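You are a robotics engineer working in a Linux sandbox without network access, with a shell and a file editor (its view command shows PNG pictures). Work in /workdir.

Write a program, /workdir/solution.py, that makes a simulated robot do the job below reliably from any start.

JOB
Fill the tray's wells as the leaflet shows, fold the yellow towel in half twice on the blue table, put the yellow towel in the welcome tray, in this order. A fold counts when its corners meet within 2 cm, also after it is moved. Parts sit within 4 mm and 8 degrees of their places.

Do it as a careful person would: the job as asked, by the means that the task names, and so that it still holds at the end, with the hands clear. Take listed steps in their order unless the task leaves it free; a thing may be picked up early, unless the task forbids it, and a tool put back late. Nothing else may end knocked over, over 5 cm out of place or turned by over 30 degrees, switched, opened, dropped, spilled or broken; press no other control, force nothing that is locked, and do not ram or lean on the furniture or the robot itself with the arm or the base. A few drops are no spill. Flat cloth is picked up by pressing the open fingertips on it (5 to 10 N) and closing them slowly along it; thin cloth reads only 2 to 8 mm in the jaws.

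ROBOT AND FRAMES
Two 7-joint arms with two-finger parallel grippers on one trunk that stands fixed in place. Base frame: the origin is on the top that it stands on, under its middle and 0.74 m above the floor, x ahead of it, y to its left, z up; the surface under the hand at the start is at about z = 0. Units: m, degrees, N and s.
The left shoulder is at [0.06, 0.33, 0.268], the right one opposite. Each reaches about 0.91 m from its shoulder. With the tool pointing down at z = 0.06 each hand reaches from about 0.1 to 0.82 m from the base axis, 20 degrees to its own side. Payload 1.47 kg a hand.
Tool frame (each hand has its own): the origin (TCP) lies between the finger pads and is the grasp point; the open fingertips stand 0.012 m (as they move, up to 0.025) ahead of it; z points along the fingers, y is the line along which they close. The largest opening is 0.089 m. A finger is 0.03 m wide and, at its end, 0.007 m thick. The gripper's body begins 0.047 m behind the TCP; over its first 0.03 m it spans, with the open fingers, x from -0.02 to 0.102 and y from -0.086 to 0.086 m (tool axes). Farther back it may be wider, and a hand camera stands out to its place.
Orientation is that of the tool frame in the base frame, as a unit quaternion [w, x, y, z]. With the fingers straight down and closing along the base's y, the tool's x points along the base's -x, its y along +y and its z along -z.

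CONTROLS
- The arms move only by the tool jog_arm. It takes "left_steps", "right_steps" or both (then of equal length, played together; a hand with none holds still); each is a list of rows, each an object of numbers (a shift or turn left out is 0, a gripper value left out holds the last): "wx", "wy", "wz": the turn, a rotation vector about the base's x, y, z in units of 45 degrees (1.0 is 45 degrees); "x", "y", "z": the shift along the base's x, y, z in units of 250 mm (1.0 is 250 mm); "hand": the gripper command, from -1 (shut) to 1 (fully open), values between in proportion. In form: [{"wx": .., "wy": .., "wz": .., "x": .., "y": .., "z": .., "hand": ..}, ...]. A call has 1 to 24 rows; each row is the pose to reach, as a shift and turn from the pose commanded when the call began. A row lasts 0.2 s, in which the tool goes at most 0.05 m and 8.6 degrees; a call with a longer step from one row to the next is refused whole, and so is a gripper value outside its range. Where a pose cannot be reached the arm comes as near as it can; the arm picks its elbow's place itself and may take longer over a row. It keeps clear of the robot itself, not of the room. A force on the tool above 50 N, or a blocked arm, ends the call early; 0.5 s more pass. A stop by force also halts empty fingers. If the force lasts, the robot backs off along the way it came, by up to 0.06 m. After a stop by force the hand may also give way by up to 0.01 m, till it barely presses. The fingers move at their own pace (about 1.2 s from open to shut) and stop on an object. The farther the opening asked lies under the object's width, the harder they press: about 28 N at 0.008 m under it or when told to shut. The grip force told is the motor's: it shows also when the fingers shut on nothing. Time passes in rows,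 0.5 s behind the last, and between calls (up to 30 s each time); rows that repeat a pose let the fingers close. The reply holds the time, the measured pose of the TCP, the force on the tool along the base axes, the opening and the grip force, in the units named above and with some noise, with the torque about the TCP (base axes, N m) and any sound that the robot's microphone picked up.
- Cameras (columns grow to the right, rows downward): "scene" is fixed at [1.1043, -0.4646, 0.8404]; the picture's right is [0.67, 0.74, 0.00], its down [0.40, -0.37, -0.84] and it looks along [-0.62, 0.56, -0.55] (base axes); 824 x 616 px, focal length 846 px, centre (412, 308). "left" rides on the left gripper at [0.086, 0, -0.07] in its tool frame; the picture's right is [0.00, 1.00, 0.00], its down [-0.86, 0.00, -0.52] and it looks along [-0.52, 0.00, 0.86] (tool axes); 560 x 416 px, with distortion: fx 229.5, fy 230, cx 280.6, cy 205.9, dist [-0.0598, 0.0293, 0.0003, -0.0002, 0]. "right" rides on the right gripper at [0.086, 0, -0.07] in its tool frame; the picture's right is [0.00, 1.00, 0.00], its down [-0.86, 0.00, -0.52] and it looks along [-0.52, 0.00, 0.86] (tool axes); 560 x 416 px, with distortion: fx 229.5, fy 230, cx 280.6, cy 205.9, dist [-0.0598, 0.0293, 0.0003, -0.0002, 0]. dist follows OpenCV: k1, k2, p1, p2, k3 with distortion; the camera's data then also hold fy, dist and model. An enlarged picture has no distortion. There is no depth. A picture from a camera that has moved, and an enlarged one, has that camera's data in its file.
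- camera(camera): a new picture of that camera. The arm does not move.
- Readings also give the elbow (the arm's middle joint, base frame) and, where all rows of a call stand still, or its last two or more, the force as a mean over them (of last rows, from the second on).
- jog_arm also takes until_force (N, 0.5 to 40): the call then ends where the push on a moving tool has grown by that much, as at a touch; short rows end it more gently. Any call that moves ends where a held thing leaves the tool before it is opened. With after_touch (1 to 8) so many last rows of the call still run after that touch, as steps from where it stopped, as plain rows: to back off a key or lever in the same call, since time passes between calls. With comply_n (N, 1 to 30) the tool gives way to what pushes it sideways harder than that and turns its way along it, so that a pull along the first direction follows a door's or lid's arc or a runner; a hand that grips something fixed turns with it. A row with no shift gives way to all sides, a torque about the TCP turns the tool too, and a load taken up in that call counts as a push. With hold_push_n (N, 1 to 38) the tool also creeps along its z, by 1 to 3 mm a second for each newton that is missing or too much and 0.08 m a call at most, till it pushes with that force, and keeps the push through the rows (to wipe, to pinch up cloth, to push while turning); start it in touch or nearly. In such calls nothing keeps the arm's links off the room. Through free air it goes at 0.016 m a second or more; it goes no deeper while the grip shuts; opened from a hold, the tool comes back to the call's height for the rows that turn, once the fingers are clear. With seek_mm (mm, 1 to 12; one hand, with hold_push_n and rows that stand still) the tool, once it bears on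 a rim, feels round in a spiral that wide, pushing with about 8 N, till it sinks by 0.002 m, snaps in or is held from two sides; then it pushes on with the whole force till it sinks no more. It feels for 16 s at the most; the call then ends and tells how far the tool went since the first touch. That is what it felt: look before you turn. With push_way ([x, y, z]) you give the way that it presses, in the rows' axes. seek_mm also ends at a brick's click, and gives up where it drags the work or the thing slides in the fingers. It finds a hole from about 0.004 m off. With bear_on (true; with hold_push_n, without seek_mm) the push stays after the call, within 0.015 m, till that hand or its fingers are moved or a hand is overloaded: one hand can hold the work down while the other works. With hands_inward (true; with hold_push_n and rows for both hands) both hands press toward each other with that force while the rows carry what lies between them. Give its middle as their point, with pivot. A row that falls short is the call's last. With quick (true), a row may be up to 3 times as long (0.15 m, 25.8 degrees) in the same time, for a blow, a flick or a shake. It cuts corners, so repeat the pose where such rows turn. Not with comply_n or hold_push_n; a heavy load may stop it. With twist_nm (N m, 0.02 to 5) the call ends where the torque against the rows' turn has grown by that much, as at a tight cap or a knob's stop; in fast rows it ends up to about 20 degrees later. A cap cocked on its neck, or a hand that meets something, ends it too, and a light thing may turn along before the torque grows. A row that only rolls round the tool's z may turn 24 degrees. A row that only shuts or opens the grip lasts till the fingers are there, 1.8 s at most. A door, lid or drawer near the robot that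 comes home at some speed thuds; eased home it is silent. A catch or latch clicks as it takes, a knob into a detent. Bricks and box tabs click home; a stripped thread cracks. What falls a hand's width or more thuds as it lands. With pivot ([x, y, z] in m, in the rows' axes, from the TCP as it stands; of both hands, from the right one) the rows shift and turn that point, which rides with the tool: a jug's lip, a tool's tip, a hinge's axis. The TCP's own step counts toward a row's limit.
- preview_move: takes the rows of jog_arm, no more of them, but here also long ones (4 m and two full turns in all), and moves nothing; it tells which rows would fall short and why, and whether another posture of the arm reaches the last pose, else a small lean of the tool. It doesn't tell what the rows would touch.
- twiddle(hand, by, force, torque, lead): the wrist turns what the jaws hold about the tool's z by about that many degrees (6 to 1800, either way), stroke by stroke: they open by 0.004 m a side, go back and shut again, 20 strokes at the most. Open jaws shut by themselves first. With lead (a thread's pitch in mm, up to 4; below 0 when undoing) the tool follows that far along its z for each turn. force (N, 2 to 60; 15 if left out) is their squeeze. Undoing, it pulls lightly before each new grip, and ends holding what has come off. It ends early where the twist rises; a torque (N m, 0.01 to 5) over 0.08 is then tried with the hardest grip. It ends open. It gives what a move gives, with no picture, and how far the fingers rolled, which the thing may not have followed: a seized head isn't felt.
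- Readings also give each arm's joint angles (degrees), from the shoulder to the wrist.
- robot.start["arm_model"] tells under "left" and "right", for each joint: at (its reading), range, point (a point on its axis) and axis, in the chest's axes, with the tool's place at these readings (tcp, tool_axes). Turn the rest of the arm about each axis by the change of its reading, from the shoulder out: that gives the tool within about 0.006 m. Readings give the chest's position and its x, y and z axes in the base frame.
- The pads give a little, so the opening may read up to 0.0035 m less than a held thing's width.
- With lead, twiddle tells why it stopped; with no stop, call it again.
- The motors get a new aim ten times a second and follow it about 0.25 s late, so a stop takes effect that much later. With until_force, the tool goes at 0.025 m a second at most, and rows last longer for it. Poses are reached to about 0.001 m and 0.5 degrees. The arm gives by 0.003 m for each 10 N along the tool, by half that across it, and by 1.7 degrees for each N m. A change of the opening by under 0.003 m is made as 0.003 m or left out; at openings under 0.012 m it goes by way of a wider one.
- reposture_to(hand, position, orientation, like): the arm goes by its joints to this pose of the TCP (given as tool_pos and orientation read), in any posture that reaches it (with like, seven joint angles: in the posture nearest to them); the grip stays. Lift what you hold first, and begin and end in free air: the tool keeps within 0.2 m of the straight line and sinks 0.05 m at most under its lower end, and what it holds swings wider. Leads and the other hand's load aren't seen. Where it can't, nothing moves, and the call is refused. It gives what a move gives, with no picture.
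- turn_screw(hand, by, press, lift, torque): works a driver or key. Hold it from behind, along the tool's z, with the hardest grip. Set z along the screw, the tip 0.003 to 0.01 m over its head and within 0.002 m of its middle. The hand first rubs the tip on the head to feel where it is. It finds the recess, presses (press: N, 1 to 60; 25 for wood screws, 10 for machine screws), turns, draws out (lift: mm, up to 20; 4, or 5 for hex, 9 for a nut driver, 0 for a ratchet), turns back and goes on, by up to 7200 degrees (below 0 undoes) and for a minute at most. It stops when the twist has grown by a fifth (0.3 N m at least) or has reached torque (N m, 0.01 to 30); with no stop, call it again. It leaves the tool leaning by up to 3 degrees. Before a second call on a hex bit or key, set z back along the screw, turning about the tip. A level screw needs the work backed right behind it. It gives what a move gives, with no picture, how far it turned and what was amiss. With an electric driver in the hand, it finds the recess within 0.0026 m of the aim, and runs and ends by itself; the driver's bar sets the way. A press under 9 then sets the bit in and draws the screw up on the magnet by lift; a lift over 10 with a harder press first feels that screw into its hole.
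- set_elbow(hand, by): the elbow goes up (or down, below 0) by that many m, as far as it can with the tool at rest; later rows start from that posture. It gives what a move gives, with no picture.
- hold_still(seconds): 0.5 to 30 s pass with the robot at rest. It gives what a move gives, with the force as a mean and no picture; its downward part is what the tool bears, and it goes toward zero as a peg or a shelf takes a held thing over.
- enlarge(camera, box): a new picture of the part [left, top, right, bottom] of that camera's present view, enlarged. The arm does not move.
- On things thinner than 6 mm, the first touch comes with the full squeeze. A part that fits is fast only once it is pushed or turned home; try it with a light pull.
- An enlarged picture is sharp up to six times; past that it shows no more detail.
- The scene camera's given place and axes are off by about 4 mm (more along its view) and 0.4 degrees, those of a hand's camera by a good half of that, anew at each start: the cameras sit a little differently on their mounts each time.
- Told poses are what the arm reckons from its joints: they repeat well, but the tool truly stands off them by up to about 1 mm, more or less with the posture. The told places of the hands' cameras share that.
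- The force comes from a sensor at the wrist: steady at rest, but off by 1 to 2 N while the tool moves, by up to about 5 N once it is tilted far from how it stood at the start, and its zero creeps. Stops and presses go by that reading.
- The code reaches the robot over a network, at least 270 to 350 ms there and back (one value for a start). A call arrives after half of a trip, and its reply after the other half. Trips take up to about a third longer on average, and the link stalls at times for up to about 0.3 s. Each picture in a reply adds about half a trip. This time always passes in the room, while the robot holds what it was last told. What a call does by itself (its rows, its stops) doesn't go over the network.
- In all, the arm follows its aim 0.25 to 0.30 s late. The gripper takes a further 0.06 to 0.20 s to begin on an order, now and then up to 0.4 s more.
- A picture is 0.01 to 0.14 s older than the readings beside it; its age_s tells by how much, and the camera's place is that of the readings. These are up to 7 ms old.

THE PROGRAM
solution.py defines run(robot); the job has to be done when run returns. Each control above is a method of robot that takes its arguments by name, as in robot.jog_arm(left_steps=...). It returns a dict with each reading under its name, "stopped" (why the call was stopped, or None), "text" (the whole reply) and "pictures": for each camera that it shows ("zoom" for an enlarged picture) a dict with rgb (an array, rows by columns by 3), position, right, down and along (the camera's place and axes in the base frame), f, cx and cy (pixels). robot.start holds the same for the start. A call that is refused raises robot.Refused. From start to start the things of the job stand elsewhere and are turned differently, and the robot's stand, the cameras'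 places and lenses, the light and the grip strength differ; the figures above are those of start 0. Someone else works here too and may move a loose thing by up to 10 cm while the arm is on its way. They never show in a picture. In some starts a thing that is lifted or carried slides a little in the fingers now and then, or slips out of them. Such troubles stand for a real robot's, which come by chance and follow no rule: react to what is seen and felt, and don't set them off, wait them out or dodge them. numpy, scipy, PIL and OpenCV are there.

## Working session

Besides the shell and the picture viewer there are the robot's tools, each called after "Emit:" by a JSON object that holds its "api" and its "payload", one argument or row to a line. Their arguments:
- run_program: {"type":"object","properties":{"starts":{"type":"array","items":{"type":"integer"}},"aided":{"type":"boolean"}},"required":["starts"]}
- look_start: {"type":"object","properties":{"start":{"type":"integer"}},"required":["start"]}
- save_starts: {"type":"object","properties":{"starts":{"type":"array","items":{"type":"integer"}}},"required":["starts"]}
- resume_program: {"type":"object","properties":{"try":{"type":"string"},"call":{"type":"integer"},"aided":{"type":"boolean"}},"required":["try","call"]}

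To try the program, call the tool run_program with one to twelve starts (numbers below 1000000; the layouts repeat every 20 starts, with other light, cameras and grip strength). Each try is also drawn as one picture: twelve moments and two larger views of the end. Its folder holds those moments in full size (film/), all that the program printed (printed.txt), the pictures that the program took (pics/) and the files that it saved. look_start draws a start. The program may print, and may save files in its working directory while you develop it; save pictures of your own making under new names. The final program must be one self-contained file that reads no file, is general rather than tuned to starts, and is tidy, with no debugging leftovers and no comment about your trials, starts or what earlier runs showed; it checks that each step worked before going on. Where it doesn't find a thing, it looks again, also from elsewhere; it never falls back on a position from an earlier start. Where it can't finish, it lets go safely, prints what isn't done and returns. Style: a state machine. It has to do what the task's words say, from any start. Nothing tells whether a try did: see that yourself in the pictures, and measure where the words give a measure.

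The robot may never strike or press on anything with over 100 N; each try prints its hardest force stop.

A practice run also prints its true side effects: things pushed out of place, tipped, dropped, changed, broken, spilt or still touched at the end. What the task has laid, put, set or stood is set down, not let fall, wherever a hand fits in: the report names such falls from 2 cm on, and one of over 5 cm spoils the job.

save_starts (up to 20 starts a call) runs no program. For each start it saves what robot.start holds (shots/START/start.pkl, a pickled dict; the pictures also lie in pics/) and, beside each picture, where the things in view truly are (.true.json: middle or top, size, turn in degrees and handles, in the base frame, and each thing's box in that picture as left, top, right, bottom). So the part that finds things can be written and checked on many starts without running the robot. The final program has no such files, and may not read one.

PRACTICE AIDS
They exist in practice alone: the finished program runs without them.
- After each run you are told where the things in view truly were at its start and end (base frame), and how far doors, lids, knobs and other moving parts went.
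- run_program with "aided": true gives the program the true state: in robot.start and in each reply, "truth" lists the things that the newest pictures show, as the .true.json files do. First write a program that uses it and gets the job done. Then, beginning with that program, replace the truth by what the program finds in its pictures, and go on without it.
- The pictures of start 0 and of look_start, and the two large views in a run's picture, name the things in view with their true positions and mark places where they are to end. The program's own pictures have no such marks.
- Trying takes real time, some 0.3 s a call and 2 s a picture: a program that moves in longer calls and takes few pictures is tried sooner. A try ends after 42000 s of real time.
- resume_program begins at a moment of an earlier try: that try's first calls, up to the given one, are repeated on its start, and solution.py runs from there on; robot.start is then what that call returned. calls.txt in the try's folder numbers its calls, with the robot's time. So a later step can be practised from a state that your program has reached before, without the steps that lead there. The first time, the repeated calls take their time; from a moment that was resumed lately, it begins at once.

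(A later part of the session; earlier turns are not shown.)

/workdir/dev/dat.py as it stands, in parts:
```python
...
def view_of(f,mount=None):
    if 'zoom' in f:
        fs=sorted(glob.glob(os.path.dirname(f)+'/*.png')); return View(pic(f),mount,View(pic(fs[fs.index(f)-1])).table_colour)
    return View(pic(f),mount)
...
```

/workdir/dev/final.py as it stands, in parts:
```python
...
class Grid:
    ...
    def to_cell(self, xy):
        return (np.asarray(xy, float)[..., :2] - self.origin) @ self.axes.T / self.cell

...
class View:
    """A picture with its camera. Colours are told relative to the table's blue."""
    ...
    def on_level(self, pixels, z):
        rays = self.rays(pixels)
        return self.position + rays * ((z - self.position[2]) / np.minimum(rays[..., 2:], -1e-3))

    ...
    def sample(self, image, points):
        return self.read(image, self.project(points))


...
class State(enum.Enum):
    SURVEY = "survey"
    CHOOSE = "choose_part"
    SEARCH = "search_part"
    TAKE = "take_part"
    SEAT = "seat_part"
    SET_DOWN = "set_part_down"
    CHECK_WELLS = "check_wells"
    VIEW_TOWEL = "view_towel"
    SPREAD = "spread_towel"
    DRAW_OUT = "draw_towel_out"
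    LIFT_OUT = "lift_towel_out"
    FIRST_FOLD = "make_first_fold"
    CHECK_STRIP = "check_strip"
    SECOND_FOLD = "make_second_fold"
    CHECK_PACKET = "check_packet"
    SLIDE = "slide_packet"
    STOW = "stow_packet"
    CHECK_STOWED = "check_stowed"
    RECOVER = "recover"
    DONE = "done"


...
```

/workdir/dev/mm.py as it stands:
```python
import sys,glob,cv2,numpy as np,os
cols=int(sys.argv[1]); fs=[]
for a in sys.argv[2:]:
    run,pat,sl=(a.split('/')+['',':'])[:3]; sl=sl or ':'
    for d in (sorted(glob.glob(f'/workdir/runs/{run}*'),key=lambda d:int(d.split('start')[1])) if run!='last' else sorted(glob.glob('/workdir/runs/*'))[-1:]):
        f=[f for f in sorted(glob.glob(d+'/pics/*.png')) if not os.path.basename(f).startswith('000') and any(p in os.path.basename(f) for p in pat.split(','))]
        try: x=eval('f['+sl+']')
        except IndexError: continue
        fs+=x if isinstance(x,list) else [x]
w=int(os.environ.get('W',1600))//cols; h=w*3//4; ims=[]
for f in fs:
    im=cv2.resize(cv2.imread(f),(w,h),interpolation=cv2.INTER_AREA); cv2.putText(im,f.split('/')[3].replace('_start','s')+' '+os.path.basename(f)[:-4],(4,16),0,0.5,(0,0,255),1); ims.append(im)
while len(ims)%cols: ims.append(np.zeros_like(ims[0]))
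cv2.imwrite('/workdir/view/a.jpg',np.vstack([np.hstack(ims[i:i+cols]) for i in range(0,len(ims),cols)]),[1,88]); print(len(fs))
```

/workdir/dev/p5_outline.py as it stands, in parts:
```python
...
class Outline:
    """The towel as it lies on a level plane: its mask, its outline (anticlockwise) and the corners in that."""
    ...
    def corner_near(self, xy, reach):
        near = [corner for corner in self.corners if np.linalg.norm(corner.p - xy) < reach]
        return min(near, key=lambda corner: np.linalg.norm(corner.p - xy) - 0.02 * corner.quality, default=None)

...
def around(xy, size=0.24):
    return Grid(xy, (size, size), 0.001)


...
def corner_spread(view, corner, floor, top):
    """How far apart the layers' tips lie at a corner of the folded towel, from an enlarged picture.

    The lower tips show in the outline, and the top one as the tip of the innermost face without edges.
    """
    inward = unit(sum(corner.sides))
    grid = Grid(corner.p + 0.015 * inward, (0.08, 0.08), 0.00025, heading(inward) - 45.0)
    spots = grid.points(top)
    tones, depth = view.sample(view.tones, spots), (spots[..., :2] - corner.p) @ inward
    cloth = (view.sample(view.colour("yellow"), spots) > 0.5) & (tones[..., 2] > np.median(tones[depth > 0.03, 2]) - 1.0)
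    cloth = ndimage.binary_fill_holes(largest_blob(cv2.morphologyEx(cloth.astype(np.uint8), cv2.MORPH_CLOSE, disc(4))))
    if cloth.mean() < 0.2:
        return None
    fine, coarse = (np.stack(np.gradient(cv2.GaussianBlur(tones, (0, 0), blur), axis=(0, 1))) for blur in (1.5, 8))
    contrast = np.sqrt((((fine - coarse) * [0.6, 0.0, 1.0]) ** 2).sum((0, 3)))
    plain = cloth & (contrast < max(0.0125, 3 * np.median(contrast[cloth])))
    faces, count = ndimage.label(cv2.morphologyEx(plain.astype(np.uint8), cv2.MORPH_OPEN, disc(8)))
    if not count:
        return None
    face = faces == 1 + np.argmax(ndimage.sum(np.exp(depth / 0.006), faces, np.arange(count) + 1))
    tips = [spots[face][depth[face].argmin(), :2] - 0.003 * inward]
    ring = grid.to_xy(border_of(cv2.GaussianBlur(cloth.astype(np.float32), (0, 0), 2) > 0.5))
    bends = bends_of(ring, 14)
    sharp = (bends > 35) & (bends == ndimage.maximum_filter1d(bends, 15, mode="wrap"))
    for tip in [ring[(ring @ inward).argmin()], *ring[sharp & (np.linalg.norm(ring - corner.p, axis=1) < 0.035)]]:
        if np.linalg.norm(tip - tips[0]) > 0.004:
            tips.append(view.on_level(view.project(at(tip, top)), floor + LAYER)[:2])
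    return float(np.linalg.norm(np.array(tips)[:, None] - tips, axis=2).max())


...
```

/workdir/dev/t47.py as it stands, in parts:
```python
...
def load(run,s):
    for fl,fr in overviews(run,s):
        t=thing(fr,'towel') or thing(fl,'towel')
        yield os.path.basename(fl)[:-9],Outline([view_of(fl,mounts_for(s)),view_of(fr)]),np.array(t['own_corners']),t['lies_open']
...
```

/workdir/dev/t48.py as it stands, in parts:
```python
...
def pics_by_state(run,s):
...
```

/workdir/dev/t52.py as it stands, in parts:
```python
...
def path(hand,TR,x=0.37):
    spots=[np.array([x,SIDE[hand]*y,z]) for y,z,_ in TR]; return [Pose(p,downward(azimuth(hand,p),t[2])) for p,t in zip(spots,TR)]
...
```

```bash
cd /workdir; for s in 38 39 40 41 42 43; do echo == $s; tail -1 runs/056_start$s/log.txt | cut -c1-30; grep '^#' runs/056_start$s/log.txt | awk '$2!="CHOOSE"{printf "%s%s ", substr($2,1,2) substr($2,7,2), $3}'; echo; done; grep -v preview runs/056_start43/log.txt | awk '$1>=95 || $1=="#"' | sed -n '14,400p' | cut -c1-190 | sed "s/{'left_steps': /{L/; s/{'right_steps': /{R/; s/ F=.*\] / /" | head -170
```

```text
== 38
341 t=0/3358 camera {'camera':
SU0 TA10 SE18 TA29 SE37 TA52 SE60 TA71 SE80 TA91 SE99 SE107 SE113 SEWN137 TA145 SE152 CHWE167 VIOW174 DRUT177 VIOW192 DRUT195 VIOW218 SP221 VIOW233 SP236 VIOW249 FIFO252 CHST274 SE_F282 CHPA295 SL304 CHPA311 ST314 CHST329 CHWE338 
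== 39
685 t=1328/9162 jog_arm {'righ
SU0 TA10 SE17 TA28 SE36 TA47 SE54 TA64 SE73 TA84 SE91 CHWE101 VIOW107 DRUT110 VIOW125 DRUT128 VIOW151 DRUT154 VIOW169 SP172 VIOW184 DRUT187 VIOW202 SP205 VIOW217 FIFO220 CHST243 SE_F251 CHPA262 VIOW273 DRUT276 VIOW291 DRUT294 VIOW317 SP320 VIOW333 SP336 VIOW348 SP351 VIOW363 SP366 VIOW381 DRUT384 VIOW400 SP403 VIOW415 DRUT418 VIOW434 SP437 VIOW449 SP452 VIOW464 FIFO467 CHST490 SE_F498 CHPA509 SL518 CHPA525 SL534 CHPA541 ST544 CHST558 VIOW569 LIUT577 VIOW590 DRUT593 VIOW624 SP627 VIOW639 SP642 RER652 VIOW666 SP669 VIOW681 
== 40
598 t=0/7999 camera {'camera':
SU0 TA10 SE17 TA27 SE36 TA46 SE55 TA65 SE72 TA82 SE89 SE96 CHWE111 VIOW117 DRUT120 VIOW135 DRUT138 VIOW153 DRUT156 VIOW171 DRUT174 VIOW189 SP192 VIOW204 SP207 VIOW220 DRUT223 VIOW238 SP241 VIOW253 SP256 VIOW270 SP273 VIOW285 FIFO288 VIOW303 DRUT306 VIOW322 SP325 VIOW337 DRUT342 VIOW357 SP360 VIOW372 DRUT375 VIOW391 SP394 VIOW406 DRUT409 VIOW424 SP427 VIOW439 SP442 VIOW454 DRUT457 VIOW472 SP475 VIOW487 SP490 VIOW503 FIFO506 CHST528 SE_F536 CHPA549 SL558 CHPA565 ST568 CHST582 CHWE592 
== 41
372 t=0/4098 camera {'camera':
SU0 TA10 SE18 TA30 SE39 TA49 SE56 TA66 SE73 TA87 SE94 CHWE104 VIOW113 DRUT116 VIOW131 DRUT134 VIOW150 SP153 VIOW165 DRUT168 VIOW183 SP186 VIOW198 SP201 VIOW214 DRUT217 VIOW232 SP235 VIOW247 SP250 VIOW262 FIFO265 CHST287 SE_F295 CHPA306 SL315 CHPA322 SL331 CHPA338 ST341 CHST355 CHWE367 
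== 42
335 t=0/3334 camera {'camera':
SU0 TA10 RER17 SE20 TA32 SE43 TA53 SE61 TA71 SE78 TA89 SE96 TA121 SE128 CHWE138 VIOW144 DRUT147 VIOW162 DRUT165 VIOW181 SP184 VIOW197 DRUT200 VIOW215 SP218 VIOW230 SP233 VIOW245 FIFO248 CHST270 SE_F278 CHPA289 SL298 CHPA305 ST308 CHST322 CHWE331 
== 43
266 t=479/1650 jog_arm {'right
SU0 TA10 SE18 TA30 SE37 RER39 SE42 TA48 SE55 SE65 TA75 RER79 TA80 SEWN87 TA94 SE103 TA113 SE120 RER122 SE125 TA152 SEWN161 TA168 RER175 SE178 TA186 RER195 SE198 TA219 SEWN228 RER230 SE233 SE244 SE250 SE256 
# CHOOSE 65
# CHOOSE 65
# SEARCH 65
# CHOOSE 75
# TAKE 75
# RECOVER 79
# CHOOSE 80
# TAKE 80
# SET_DOWN 87
# CHOOSE 94
# TAKE 94
95 t=173/632 jog_arm {L5}  |l [0.458, 0.1437, 0.2592] o=0.0499 F=[-1.6, 1.0, 0.0]
96 t=175/638 reposture_to {'hand': 'left'}  |l [0.4585, 0.1433, 0.2599] o=0.0499 F=[-0.5, 0.4, 0.0]
98 t=178/649 jog_arm {L6}  |l [0.3301, 0.0105, 0.1397] o=0.0499 F=[-0.6, 0.3, 0.1]
99 t=0/651 camera {'camera': 'left'} 
100 t=180/655 jog_arm {L1}  |l [0.3302, 0.0101, 0.125] o=0.0499 F=[-0.7, 0.2, -0.1]
101 t=184/666 jog_arm {L2, 'until_force': 6}  |l [0.3297, 0.0096, 0.056] o=0.0499 F=[-0.4, 0.0, -0.1]
102 t=186/673 jog_arm {L1}  |l [0.3297, 0.0097, 0.0561] o=0.0285 F=[-0.4, 0.1, 0.0]
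103 t=188/683 jog_arm {L8}  |l [0.3306, 0.0099, 0.1716] o=0.0285 F=[0.1, 0.4, -0.4]
# SEAT 103
105 t=194/704 jog_arm {L15}  |l [0.3409, 0.625, 0.177] o=0.028 F=[-0.3, 0.2, -0.5]
106 t=0/706 camera {'camera': 'left'} 
107 t=197/717 jog_arm {L4}  |l [0.3393, 0.6265, 0.1021] o=0.028 F=[-0.4, 0.3, -0.8]
108 t=0/720 camera {'camera': 'left'} 
109 t=198/726 jog_arm {L1}  |l [0.3415, 0.6269, 0.097] o=0.028 F=[-0.3, 0.3, -0.7]
110 t=201/738 jog_arm {L2, 'until_force': 3}  |l [0.3408, 0.6262, 0.0624] o=0.028 stopped in row 2 (left hand): the force on the tool changed by as much as wa
111 t=203/743 jog_arm {L1}  |l [0.3408, 0.6262, 0.0623] o=0.04 F=[-0.3, 0.5, -0.1]
112 t=204/748 jog_arm {L4}  |l [0.34, 0.626, 0.1405] o=0.04 F=[-0.1, 0.4, -0.1]
113 t=0/750 camera {'camera': 'left'} 
# CHOOSE 113
# TAKE 113
115 t=210/768 jog_arm {L21}  |l [0.1773, -0.1477, 0.1394] o=0.048 F=[-0.3, 0.6, -0.5]
116 t=0/770 camera {'camera': 'left'} 
117 t=212/774 jog_arm {L1}  |l [0.1746, -0.1493, 0.1252] o=0.048 F=[-0.2, 0.3, 0.0]
118 t=216/782 jog_arm {L2, 'until_force': 6}  |l [0.1749, -0.1485, 0.0599] o=0.048 F=[0.1, 0.3, -0.1]
119 t=218/790 jog_arm {L1}  |l [0.1751, -0.1486, 0.06] o=0.0256 F=[-0.2, 0.2, 0.0]
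120 t=220/800 jog_arm {L8}  |l [0.1752, -0.1486, 0.1751] o=0.0256 F=[-0.2, 0.1, -0.7]
# SEAT 120
122 t=222/808 jog_arm {L22}  |l [0.371, -0.0414, 0.1759] o=0.0192 heard: thud stopped in row 6 (left hand): the held thing left the tool; the commanded pose
# RECOVER 122
123 t=224/812 hold_still {'seconds': 0.5} 
124 t=225/817 jog_arm {L1}  |l [0.371, -0.0414, 0.1759] o=0.0483 F=[-0.6, 0.1, -0.1]
125 t=226/819 jog_arm {L1}  |l [0.3713, -0.0414, 0.1959] o=0.0483 F=[-0.4, 0.3, -0.3]
# CHOOSE 125
# SEARCH 125
127 t=231/831 jog_arm {L15}  |l [0.4294, 0.5811, 0.3208] o=0.0483 F=[-0.6, 0.3, -0.1]
129 t=235/843 jog_arm {R14}  |r [0.3714, -0.0409, 0.2799] o=0.0888 F=[0.1, 0.0, -0.1]
130 t=0/846 camera {'camera': 'right'} 
132 t=238/854 jog_arm {R4}  |r [0.2792, -0.0805, 0.3209] o=0.0888 F=[0.8, 0.0, 0.4]
133 t=0/856 camera {'camera': 'right'} 
135 t=242/867 jog_arm {R5}  |r [0.4318, -0.1507, 0.3199] o=0.0888 F=[0.8, 0.0, 0.2]
136 t=0/869 camera {'camera': 'right'} 
138 t=246/880 jog_arm {R8}  |r [0.3278, -0.449, 0.1991] o=0.0888 F=[0.4, -0.1, 0.0]
139 t=0/882 camera {'camera': 'right'} 
141 t=250/896 jog_arm {R8}  |r [0.3302, -0.6196, 0.3204] o=0.0888 F=[0.2, 0.4, -0.2]
143 t=254/908 jog_arm {L13}  |l [0.2787, 0.0796, 0.3202] o=0.0483 F=[-0.5, 0.4, 0.0]
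144 t=0/910 camera {'camera': 'left'} 
146 t=257/921 jog_arm {L5}  |l [0.431, 0.1007, 0.3196] o=0.0483 F=[-0.7, 0.2, -0.1]
147 t=0/923 camera {'camera': 'left'} 
149 t=262/939 jog_arm {L11}  |l [0.4301, 0.5783, 0.3198] o=0.0483 F=[-0.5, 0.0, -0.4]
151 t=268/955 jog_arm {R19}  |r [0.2961, 0.0038, 0.2007] o=0.0888 F=[0.0, 0.4, 0.7]
152 t=0/958 camera {'camera': 'right'} 
# CHOOSE 152
# TAKE 152
154 t=274/979 jog_arm {R19}  |r [0.3289, -0.6209, 0.3196] o=0.0888 F=[-0.3, 0.4, 0.2]
156 t=279/995 jog_arm {L16}  |l [0.2964, -0.0299, 0.1423] o=0.0483 F=[-0.3, 0.5, 0.0]
157 t=0/998 camera {'camera': 'left'} 
158 t=283/1010 jog_arm {L1}  |l [0.2966, -0.0325, 0.1292] o=0.0483 F=[-0.4, 0.3, -0.1]
159 t=288/1026 jog_arm {L3, 'until_force': 6}  |l [0.2957, -0.0327, 0.0303] o=0.0483 F=[-0.4, 0.2, 0.2]
160 t=290/1035 jog_arm {L1}  |l [0.2957, -0.0327, 0.0305] o=0.0259 F=[-0.6, 0.4, 0.4]
161 t=292/1046 jog_arm {L8}  |l [0.2948, -0.0336, 0.1456] o=0.0259 F=[-0.3, 0.4, -0.8]
# SET_DOWN 161
163 t=297/1066 jog_arm {L16}  |l [0.3469, 0.0044, 0.1649] o=0.0259 F=[-1.6, 0.4, -0.6]
164 t=0/1070 camera {'camera': 'left'} 
165 t=300/1079 jog_arm {L5}  |l [0.3486, 0.0037, 0.0746] o=0.0259 F=[-1.6, 0.1, -0.5]
166 t=302/1089 jog_arm {L1, 'until_force': 3}  |l [0.3481, 0.0039, 0.0498] o=0.0259 stopped in row 1 (left hand): the force on the tool changed by as much as 
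167 t=303/1093 jog_arm {L1}  |l [0.3481, 0.0039, 0.0498] o=0.0477 F=[-1.5, 0.3, 0.0]
168 t=305/1099 jog_arm {L4}  |l [0.348, 0.0036, 0.1435] o=0.0477 F=[-1.7, 0.3, -0.4]
# CHOOSE 168
# TAKE 168
170 t=308/1107 jog_arm {L8}  |l [0.3296, 0.01, 0.1402] o=0.0477 F=[-0.4, -0.1, -0.3]
171 t=0/1109 camera {'camera': 'left'} 
172 t=310/1113 jog_arm {L1}  |l [0.3319, 0.0094, 0.1247] o=0.0477 F=[-0.4, 0.0, -0.1]
173 t=313/1124 jog_arm {L2, 'until_force': 6}  |l [0.3318, 0.009, 0.0597] o=0.0477 F=[-0.5, 0.0, 0.0]
174 t=315/1133 jog_arm {L1}  |l [0.3317, 0.009, 0.0597] o=0.0256 F=[-0.6, -0.1, -0.2]
175 t=318/1144 jog_arm {L9}  |l [0.3306, 0.0091, 0.1694] o=0.0192 stopped in row 9 (left hand): the held thing left the tool; the commanded pose is now the 
# RECOVER 175
176 t=319/1148 hold_still {'seconds': 0.5} 
177 t=321/1153 jog_arm {L1}  |l [0.3308, 0.0089, 0.1694] o=0.0483 F=[-0.2, 0.1, -0.2]
178 t=322/1157 jog_arm {L1}  |l [0.3302, 0.01, 0.189] o=0.0483 F=[-0.6, 0.0, -0.1]
# CHOOSE 178
# SEARCH 178
180 t=324/1162 jog_arm {L3}  |l [0.3311, 0.0093, 0.2798] o=0.0483 F=[-0.4, -0.2, -0.4]
181 t=0/1164 camera {'camera': 'left'} 
183 t=330/1182 jog_arm {L14}  |l [0.4298, 0.5795, 0.3204] o=0.0483 F=[-0.4, 0.1, 0.2]
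185 t=335/1197 jog_arm {R18}  |r [0.3068, -0.0167, 0.1996] o=0.0888 F=[0.3, 0.6, 0.3]
186 t=0/1199 camera {'camera': 'right'} 
# CHOOSE 186
# TAKE 186
188 t=341/1218 jog_arm {R18}  |r [0.3305, -0.6204, 0.3201] o=0.0888 F=[-0.2, 0.7, 0.4]
190 t=346/1230 jog_arm {L17}  |l [0.3037, -0.0605, 0.1425] o=0.0483 F=[-0.9, -0.7, -0.7]
191 t=0/1232 camera {'camera': 'left'} 
192 t=350/1242 jog_arm {L1}  |l [0.3051, -0.0593, 0.1287] o=0.0483 F=[-0.9, -0.7, -0.8]
193 t=354/1257 jog_arm {L3, 'until_force': 6}  |l [0.3043, -0.0596, 0.0299] o=0.0483 F=[-1.0, -0.5, -0.4]
194 t=357/1264 jog_arm {L1}  |l [0.3043, -0.0595, 0.0302] o=0.0256 F=[-0.9, -0.6, -0.4]
195 t=359/1272 jog_arm {L8}  |l [0.3043, -0.0606, 0.1193] o=0.0192 stopped in row 7 (left hand): the held thing left the tool; the commanded pose is now the
# RECOVER 195
196 t=360/1275 hold_still {'seconds': 0.5} 
197 t=362/1279 jog_arm {L1}  |l [0.3043, -0.0607, 0.1189] o=0.048 F=[-0.7, -0.6, -0.5]
198 t=363/1281 jog_arm {L1}  |l [0.304, -0.0601, 0.1439] o=0.048 F=[-0.8, -0.7, -0.7]
# CHOOSE 198
# SEARCH 198
200 t=368/1295 jog_arm {L17}  |l [0.4311, 0.5791, 0.3194] o=0.048 F=[-0.4, 0.1, -0.2]
202 t=373/1306 jog_arm {R15}  |r [0.3189, -0.0123, 0.2799] o=0.0888 F=[-0.1, 0.4, 0.3]
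203 t=0/1307 camera {'camera': 'right'} 
205 t=376/1318 jog_arm {R4}  |r [0.2806, -0.0809, 0.3207] o=0.0888 F=[0.7, 0.3, 0.5]
206 t=0/1320 camera {'camera': 'right'} 
208 t=382/1335 jog_arm {R14}  |r [0.3287, -0.6205, 0.3193] o=0.0888 F=[-0.4, 0.4, 0.0]
210 t=387/1348 jog_arm {L13}  |l [0.2795, 0.0808, 0.3197] o=0.048 F=[-0.8, 0.5, 0.0]
211 t=0/1351 camera {'camera': 'left'} 
213 t=391/1362 jog_arm {L5}  |l [0.4293, 0.0996, 0.3204] o=0.048 F=[-0.3, 0.5, -0.1]
214 t=0/1364 camera {'camera': 'left'} 
216 t=396/1379 jog_arm {L11}  |l [0.4296, 0.5808, 0.3204] o=0.048 F=[0.0, 0.1, 0.2]
218 t=401/1392 jog_arm {R18}  |r [0.3052, -0.0128, 0.2004] o=0.0888 F=[0.3, 0.5, 0.0]
219 t=0/1394 camera {'camera': 'right'} 
# CHOOSE 219
# TAKE 219
221 t=408/1415 jog_arm {R18}  |r [0.3301, -0.6199, 0.3199] o=0.0888 F=[-0.2, 0.4, 0.0]
223 t=412/1428 jog_arm {L17}  |l [0.3022, -0.0554, 0.1431] o=0.048 F=[-0.3, -0.4, -0.4]
224 t=0/1430 camera {'camera': 'left'} 
225 t=415/1440 jog_arm {L1}  |l [0.3027, -0.0585, 0.1284] o=0.048 F=[-0.8, -0.4, -0.4]
226 t=420/1455 jog_arm {L3, 'until_force': 6}  |l [0.3019, -0.0562, 0.03] o=0.048 F=[-0.5, -0.3, -0.2]
227 t=422/1464 jog_arm {L1}  |l [0.3018, -0.0562, 0.0302] o=0.0259 F=[-0.6, 0.0, 0.0]
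228 t=426/1480 jog_arm {L8}  |l [0.3035, -0.0577, 0.1448] o=0.0259 F=[-0.6, -0.6, -1.0]
# SET_DOWN 228
230 t=429/1491 jog_arm {L17}  |l [0.333, -0.0197, 0.1572] o=0.0192 heard: thud stopped in row 11 (left hand): the held thing left the tool; the commanded pose
# RECOVER 230
231 t=430/1495 hold_still {'seconds': 0.5} 
232 t=432/1500 jog_arm {L1}  |l [0.3331, -0.0196, 0.1571] o=0.0483 F=[-1.3, 0.0, -0.1]
233 t=433/1503 jog_arm {L1}  |l [0.3332, -0.0193, 0.1769] o=0.0483 F=[-0.8, 0.5, 0.2]
# CHOOSE 233
# SEARCH 233
235 t=436/1513 jog_arm {L10}  |l [0.335, 0.0074, 0.2803] o=0.0483 F=[-0.3, 0.3, 0.0]
236 t=0/1515 camera {'camera': 'left'} 
238 t=440/1525 jog_arm {L4}  |l [0.2798, 0.0802, 0.32] o=0.0483 F=[-0.7, 0.2, -0.2]
239 t=0/1527 camera {'camera': 'left'} 
240 t=444/1539 jog_arm {L5}  |l [0.4588, 0.1429, 0.3204] o=0.0483 F=[-0.8, 0.4, 0.0]
241 t=446/1545 reposture_to {'hand': 'left'}  |l [0.4588, 0.1436, 0.2602] o=0.0483 F=[0.0, 0.5, 0.2]
243 t=450/1558 jog_arm {L11}  |l [0.1089, 0.1055, 0.1994] o=0.0483 F=[-0.4, 0.4, 0.0]
244 t=0/1560 camera {'camera': 'left'} 
# CHOOSE 244
# CHOOSE 244
# SEARCH 244
246 t=454/1572 jog_arm {L4}  |l [0.1085, 0.1703, 0.2804] o=0.0483 F=[-0.3, 0.6, 0.0]
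247 t=0/1574 camera {'camera': 'left'} 
249 t=457/1583 jog_arm {L4}  |l [0.1085, 0.1047, 0.2004] o=0.0483 F=[-0.7, 0.9, 0.1]
250 t=0/1584 camera {'camera': 'left'} 
# CHOOSE 250
# CHOOSE 250
# SEARCH 250
252 t=461/1596 jog_arm {L4}  |l [0.1088, 0.1701, 0.2802] o=0.0483 F=[-0.4, 0.2, -0.1]
253 t=0/1598 camera {'camera': 'left'} 
255 t=465/1608 jog_arm {L4}  |l [0.1084, 0.1061, 0.1991] o=0.0483 F=[-0.3, 0.5, 0.1]
256 t=0/1610 camera {'camera': 'left'} 
# CHOOSE 256
# CHOOSE 256
# SEARCH 256
258 t=469/1621 jog_arm {L4}  |l [0.1081, 0.1695, 0.2806] o=0.0483 F=[-0.5, 0.4, -0.1]
259 t=0/1623 camera {'camera': 'left'} 
261 t=472/1631 jog_arm {L4}  |l [0.109, 0.106, 0.2001] o=0.0483 F=[-0.4, 0.8, -0.3]
```

View /workdir/runs/056_start43/film.png

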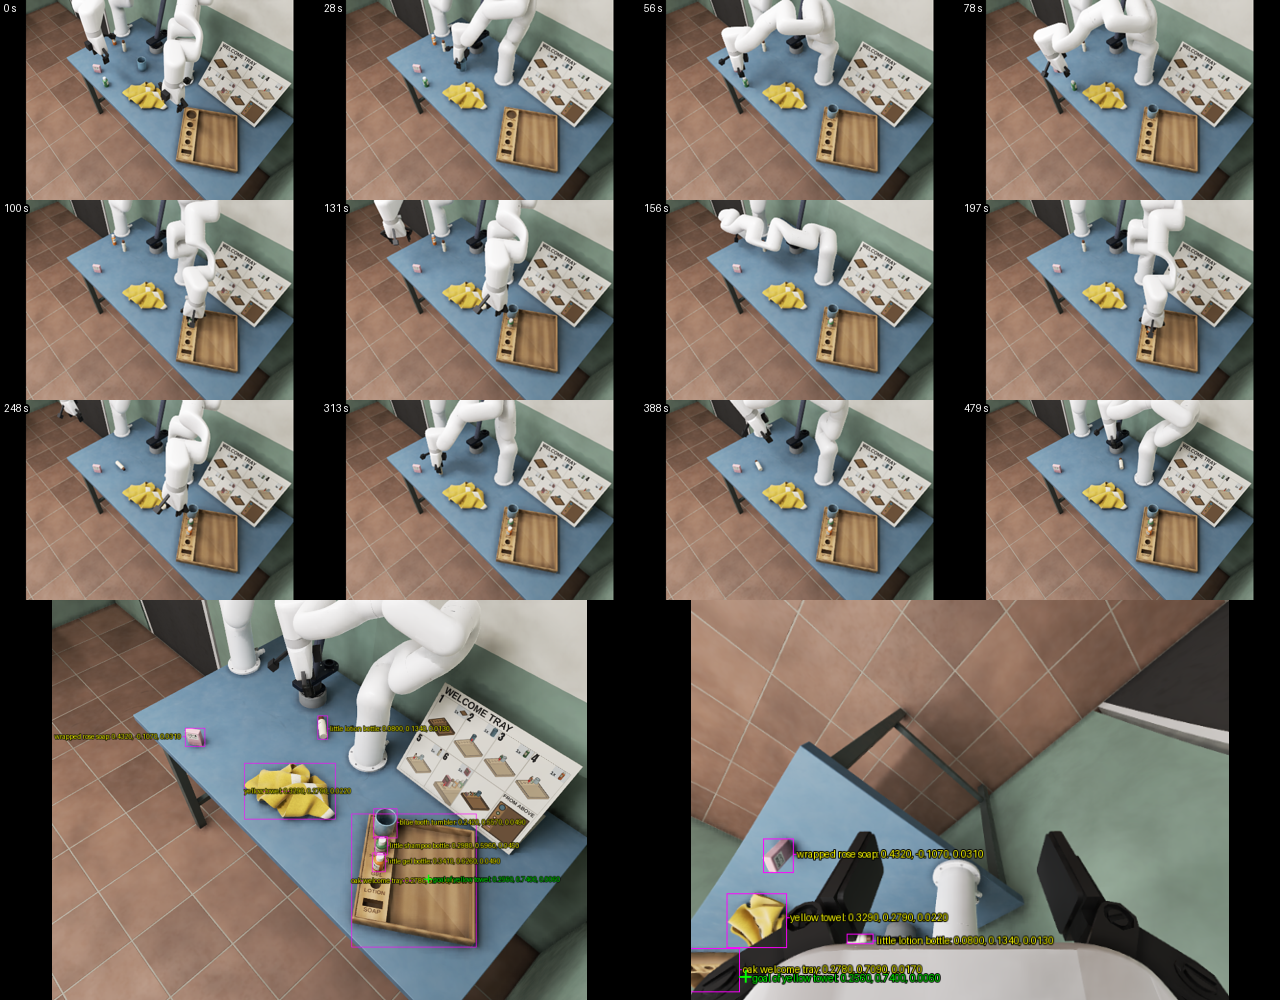

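```bash
cd /workdir; W=1680 python3 dev/mm.py 6 056_start39/zoom 056_start40/zoom 056_start41/zoom 056_start42/zoom; for d in runs/0[2-5]*; do [ -f $d/log.txt ] || continue; n=$(grep -c '^# TAKE' $d/log.txt); [ $n -ge 4 ] || continue; echo -n "${d#runs/}:$n/$(grep -c 'left the tool' $d/log.txt) "; done | sed 's/_start/s/g'; echo; head -20 runs/056_start43/calls.txt | cut -c1-250
```

```text
21
030s1:5/0 030s13:5/0 030s15:5/0 030s16:6/0 030s18:10/2 030s19:5/0 030s3:16/0 030s7:16/2 037s0:8/0 037s10:6/0 037s12:13/0 037s13:7/0 037s2:6/0 037s3:15/0 037s4:5/0 037s5:4/0 037s6:5/0 037s7:10/3 037s8:8/3 037s9:6/1 044s20:5/0 044s21:5/0 044s23:9/3 044s26:5/0 044s28:5/0 044s29:6/0 045s22:7/0 045s24:8/0 045s25:5/0 045s30:7/1 045s32:5/0 045s35:8/2 047s27:5/0 047s31:6/0 047s33:5/0 047s34:5/0 047s36:5/0 047s37:5/0 056s38:6/0 056s39:5/1 056s40:5/0 056s41:5/0 056s42:6/0 056s43:11/5 
1 0.5 s preview_move
2 0.8 s preview_move
3 6.5 s jog_arm
4 7.6 s jog_arm
5 7.9 s camera
6 8.3 s camera
7 8.9 s preview_move
8 9.2 s preview_move
9 12.5 s jog_arm
10 12.8 s camera
11 20.2 s reposture_to
12 20.5 s preview_move
13 23.0 s jog_arm
14 23.3 s camera
15 24.7 s jog_arm
16 28.1 s jog_arm
17 30.1 s jog_arm
18 32.6 s jog_arm
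19 35.3 s jog_arm
20 38.5 s reposture_to
```

View /workdir/view/a.jpg

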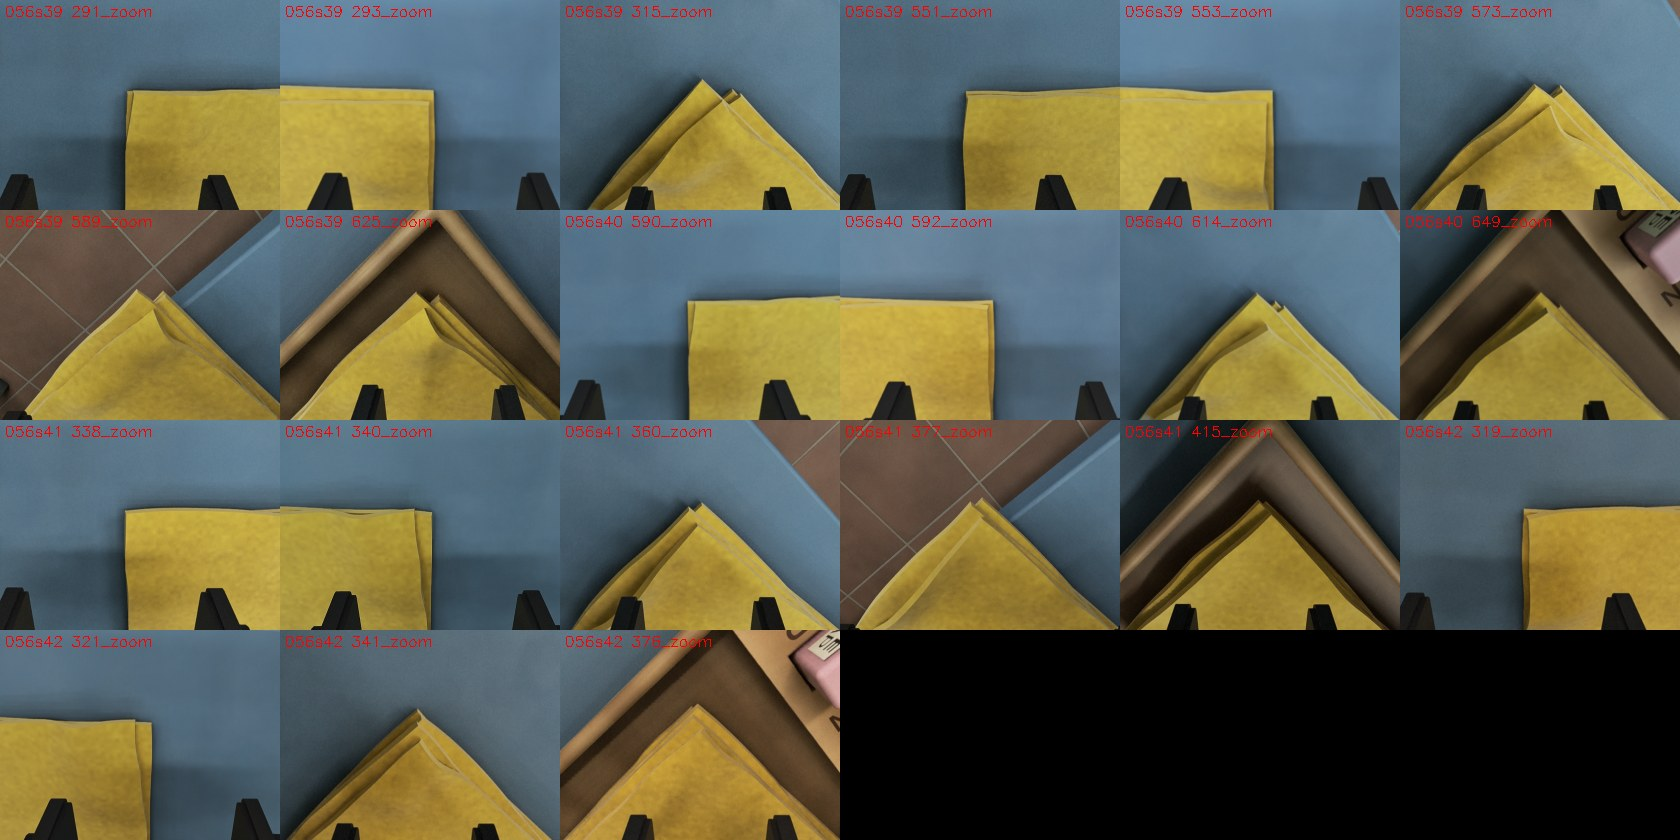

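```bash
cd /workdir/dev; cat > t66.py <<'E'
from t48 import *
import p5_outline, inspect
src=inspect.getsource(p5_outline.corner_spread).replace("    return float(np.linalg.norm(np.array(tips)","""    im=view.sample(view.rgb,spots)[...,::-1].clip(0,255).astype(np.uint8).copy(); im[~cloth]=im[~cloth]*0.7+np.array([76,0,0]); im[face]=im[face]*0.8+np.array([0,50,0])
    for t in tips: cv2.circle(im,tuple(grid.to_cell(t).round().astype(int).tolist()),5,(0,0,255),2)
    IMS.append(im)
    return float(np.linalg.norm(np.array(tips)""")
IMS=[]; exec(src)
for a in sys.argv[1:]:
  for d in sorted(glob.glob(f'/workdir/runs/{a}*')):
    run,s=d.split('/')[-1].split('_start')
    for st,fs in pics_by_state(run,s):
        for f,z in zip(fs,fs[1:]):
            if 'zoom' in z and st in('CHECK_PACKET','CHECK_STOWED'):
                floor=0.006*(st=='CHECK_STOWED'); top=floor+0.024; v=view_of(f); j=json.load(open(z[:-3]+'json')); j['rgb']=cv2.imread(z)[...,::-1]; zv=View(j,None,v.table_colour)
                spot=zv.on_level(zv.size/2,top)[:2]; k=Outline([v],around(spot),(floor+top)/2).corner_near(spot,0.035)
                e=corner_spread(zv,k,floor,top); cv2.putText(IMS[-1],f'{s} {os.path.basename(z)[:3]} {e*1000:.0f}',(5,20),0,0.6,(255,255,255),2)
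while len(IMS)%5: IMS.append(IMS[0]*0)
cv2.imwrite('/workdir/view/a.jpg',np.vstack([np.hstack(IMS[k:k+5]) for k in range(0,len(IMS),5)]))
E
python3 t66.py 056
```

```text
(no output)
```

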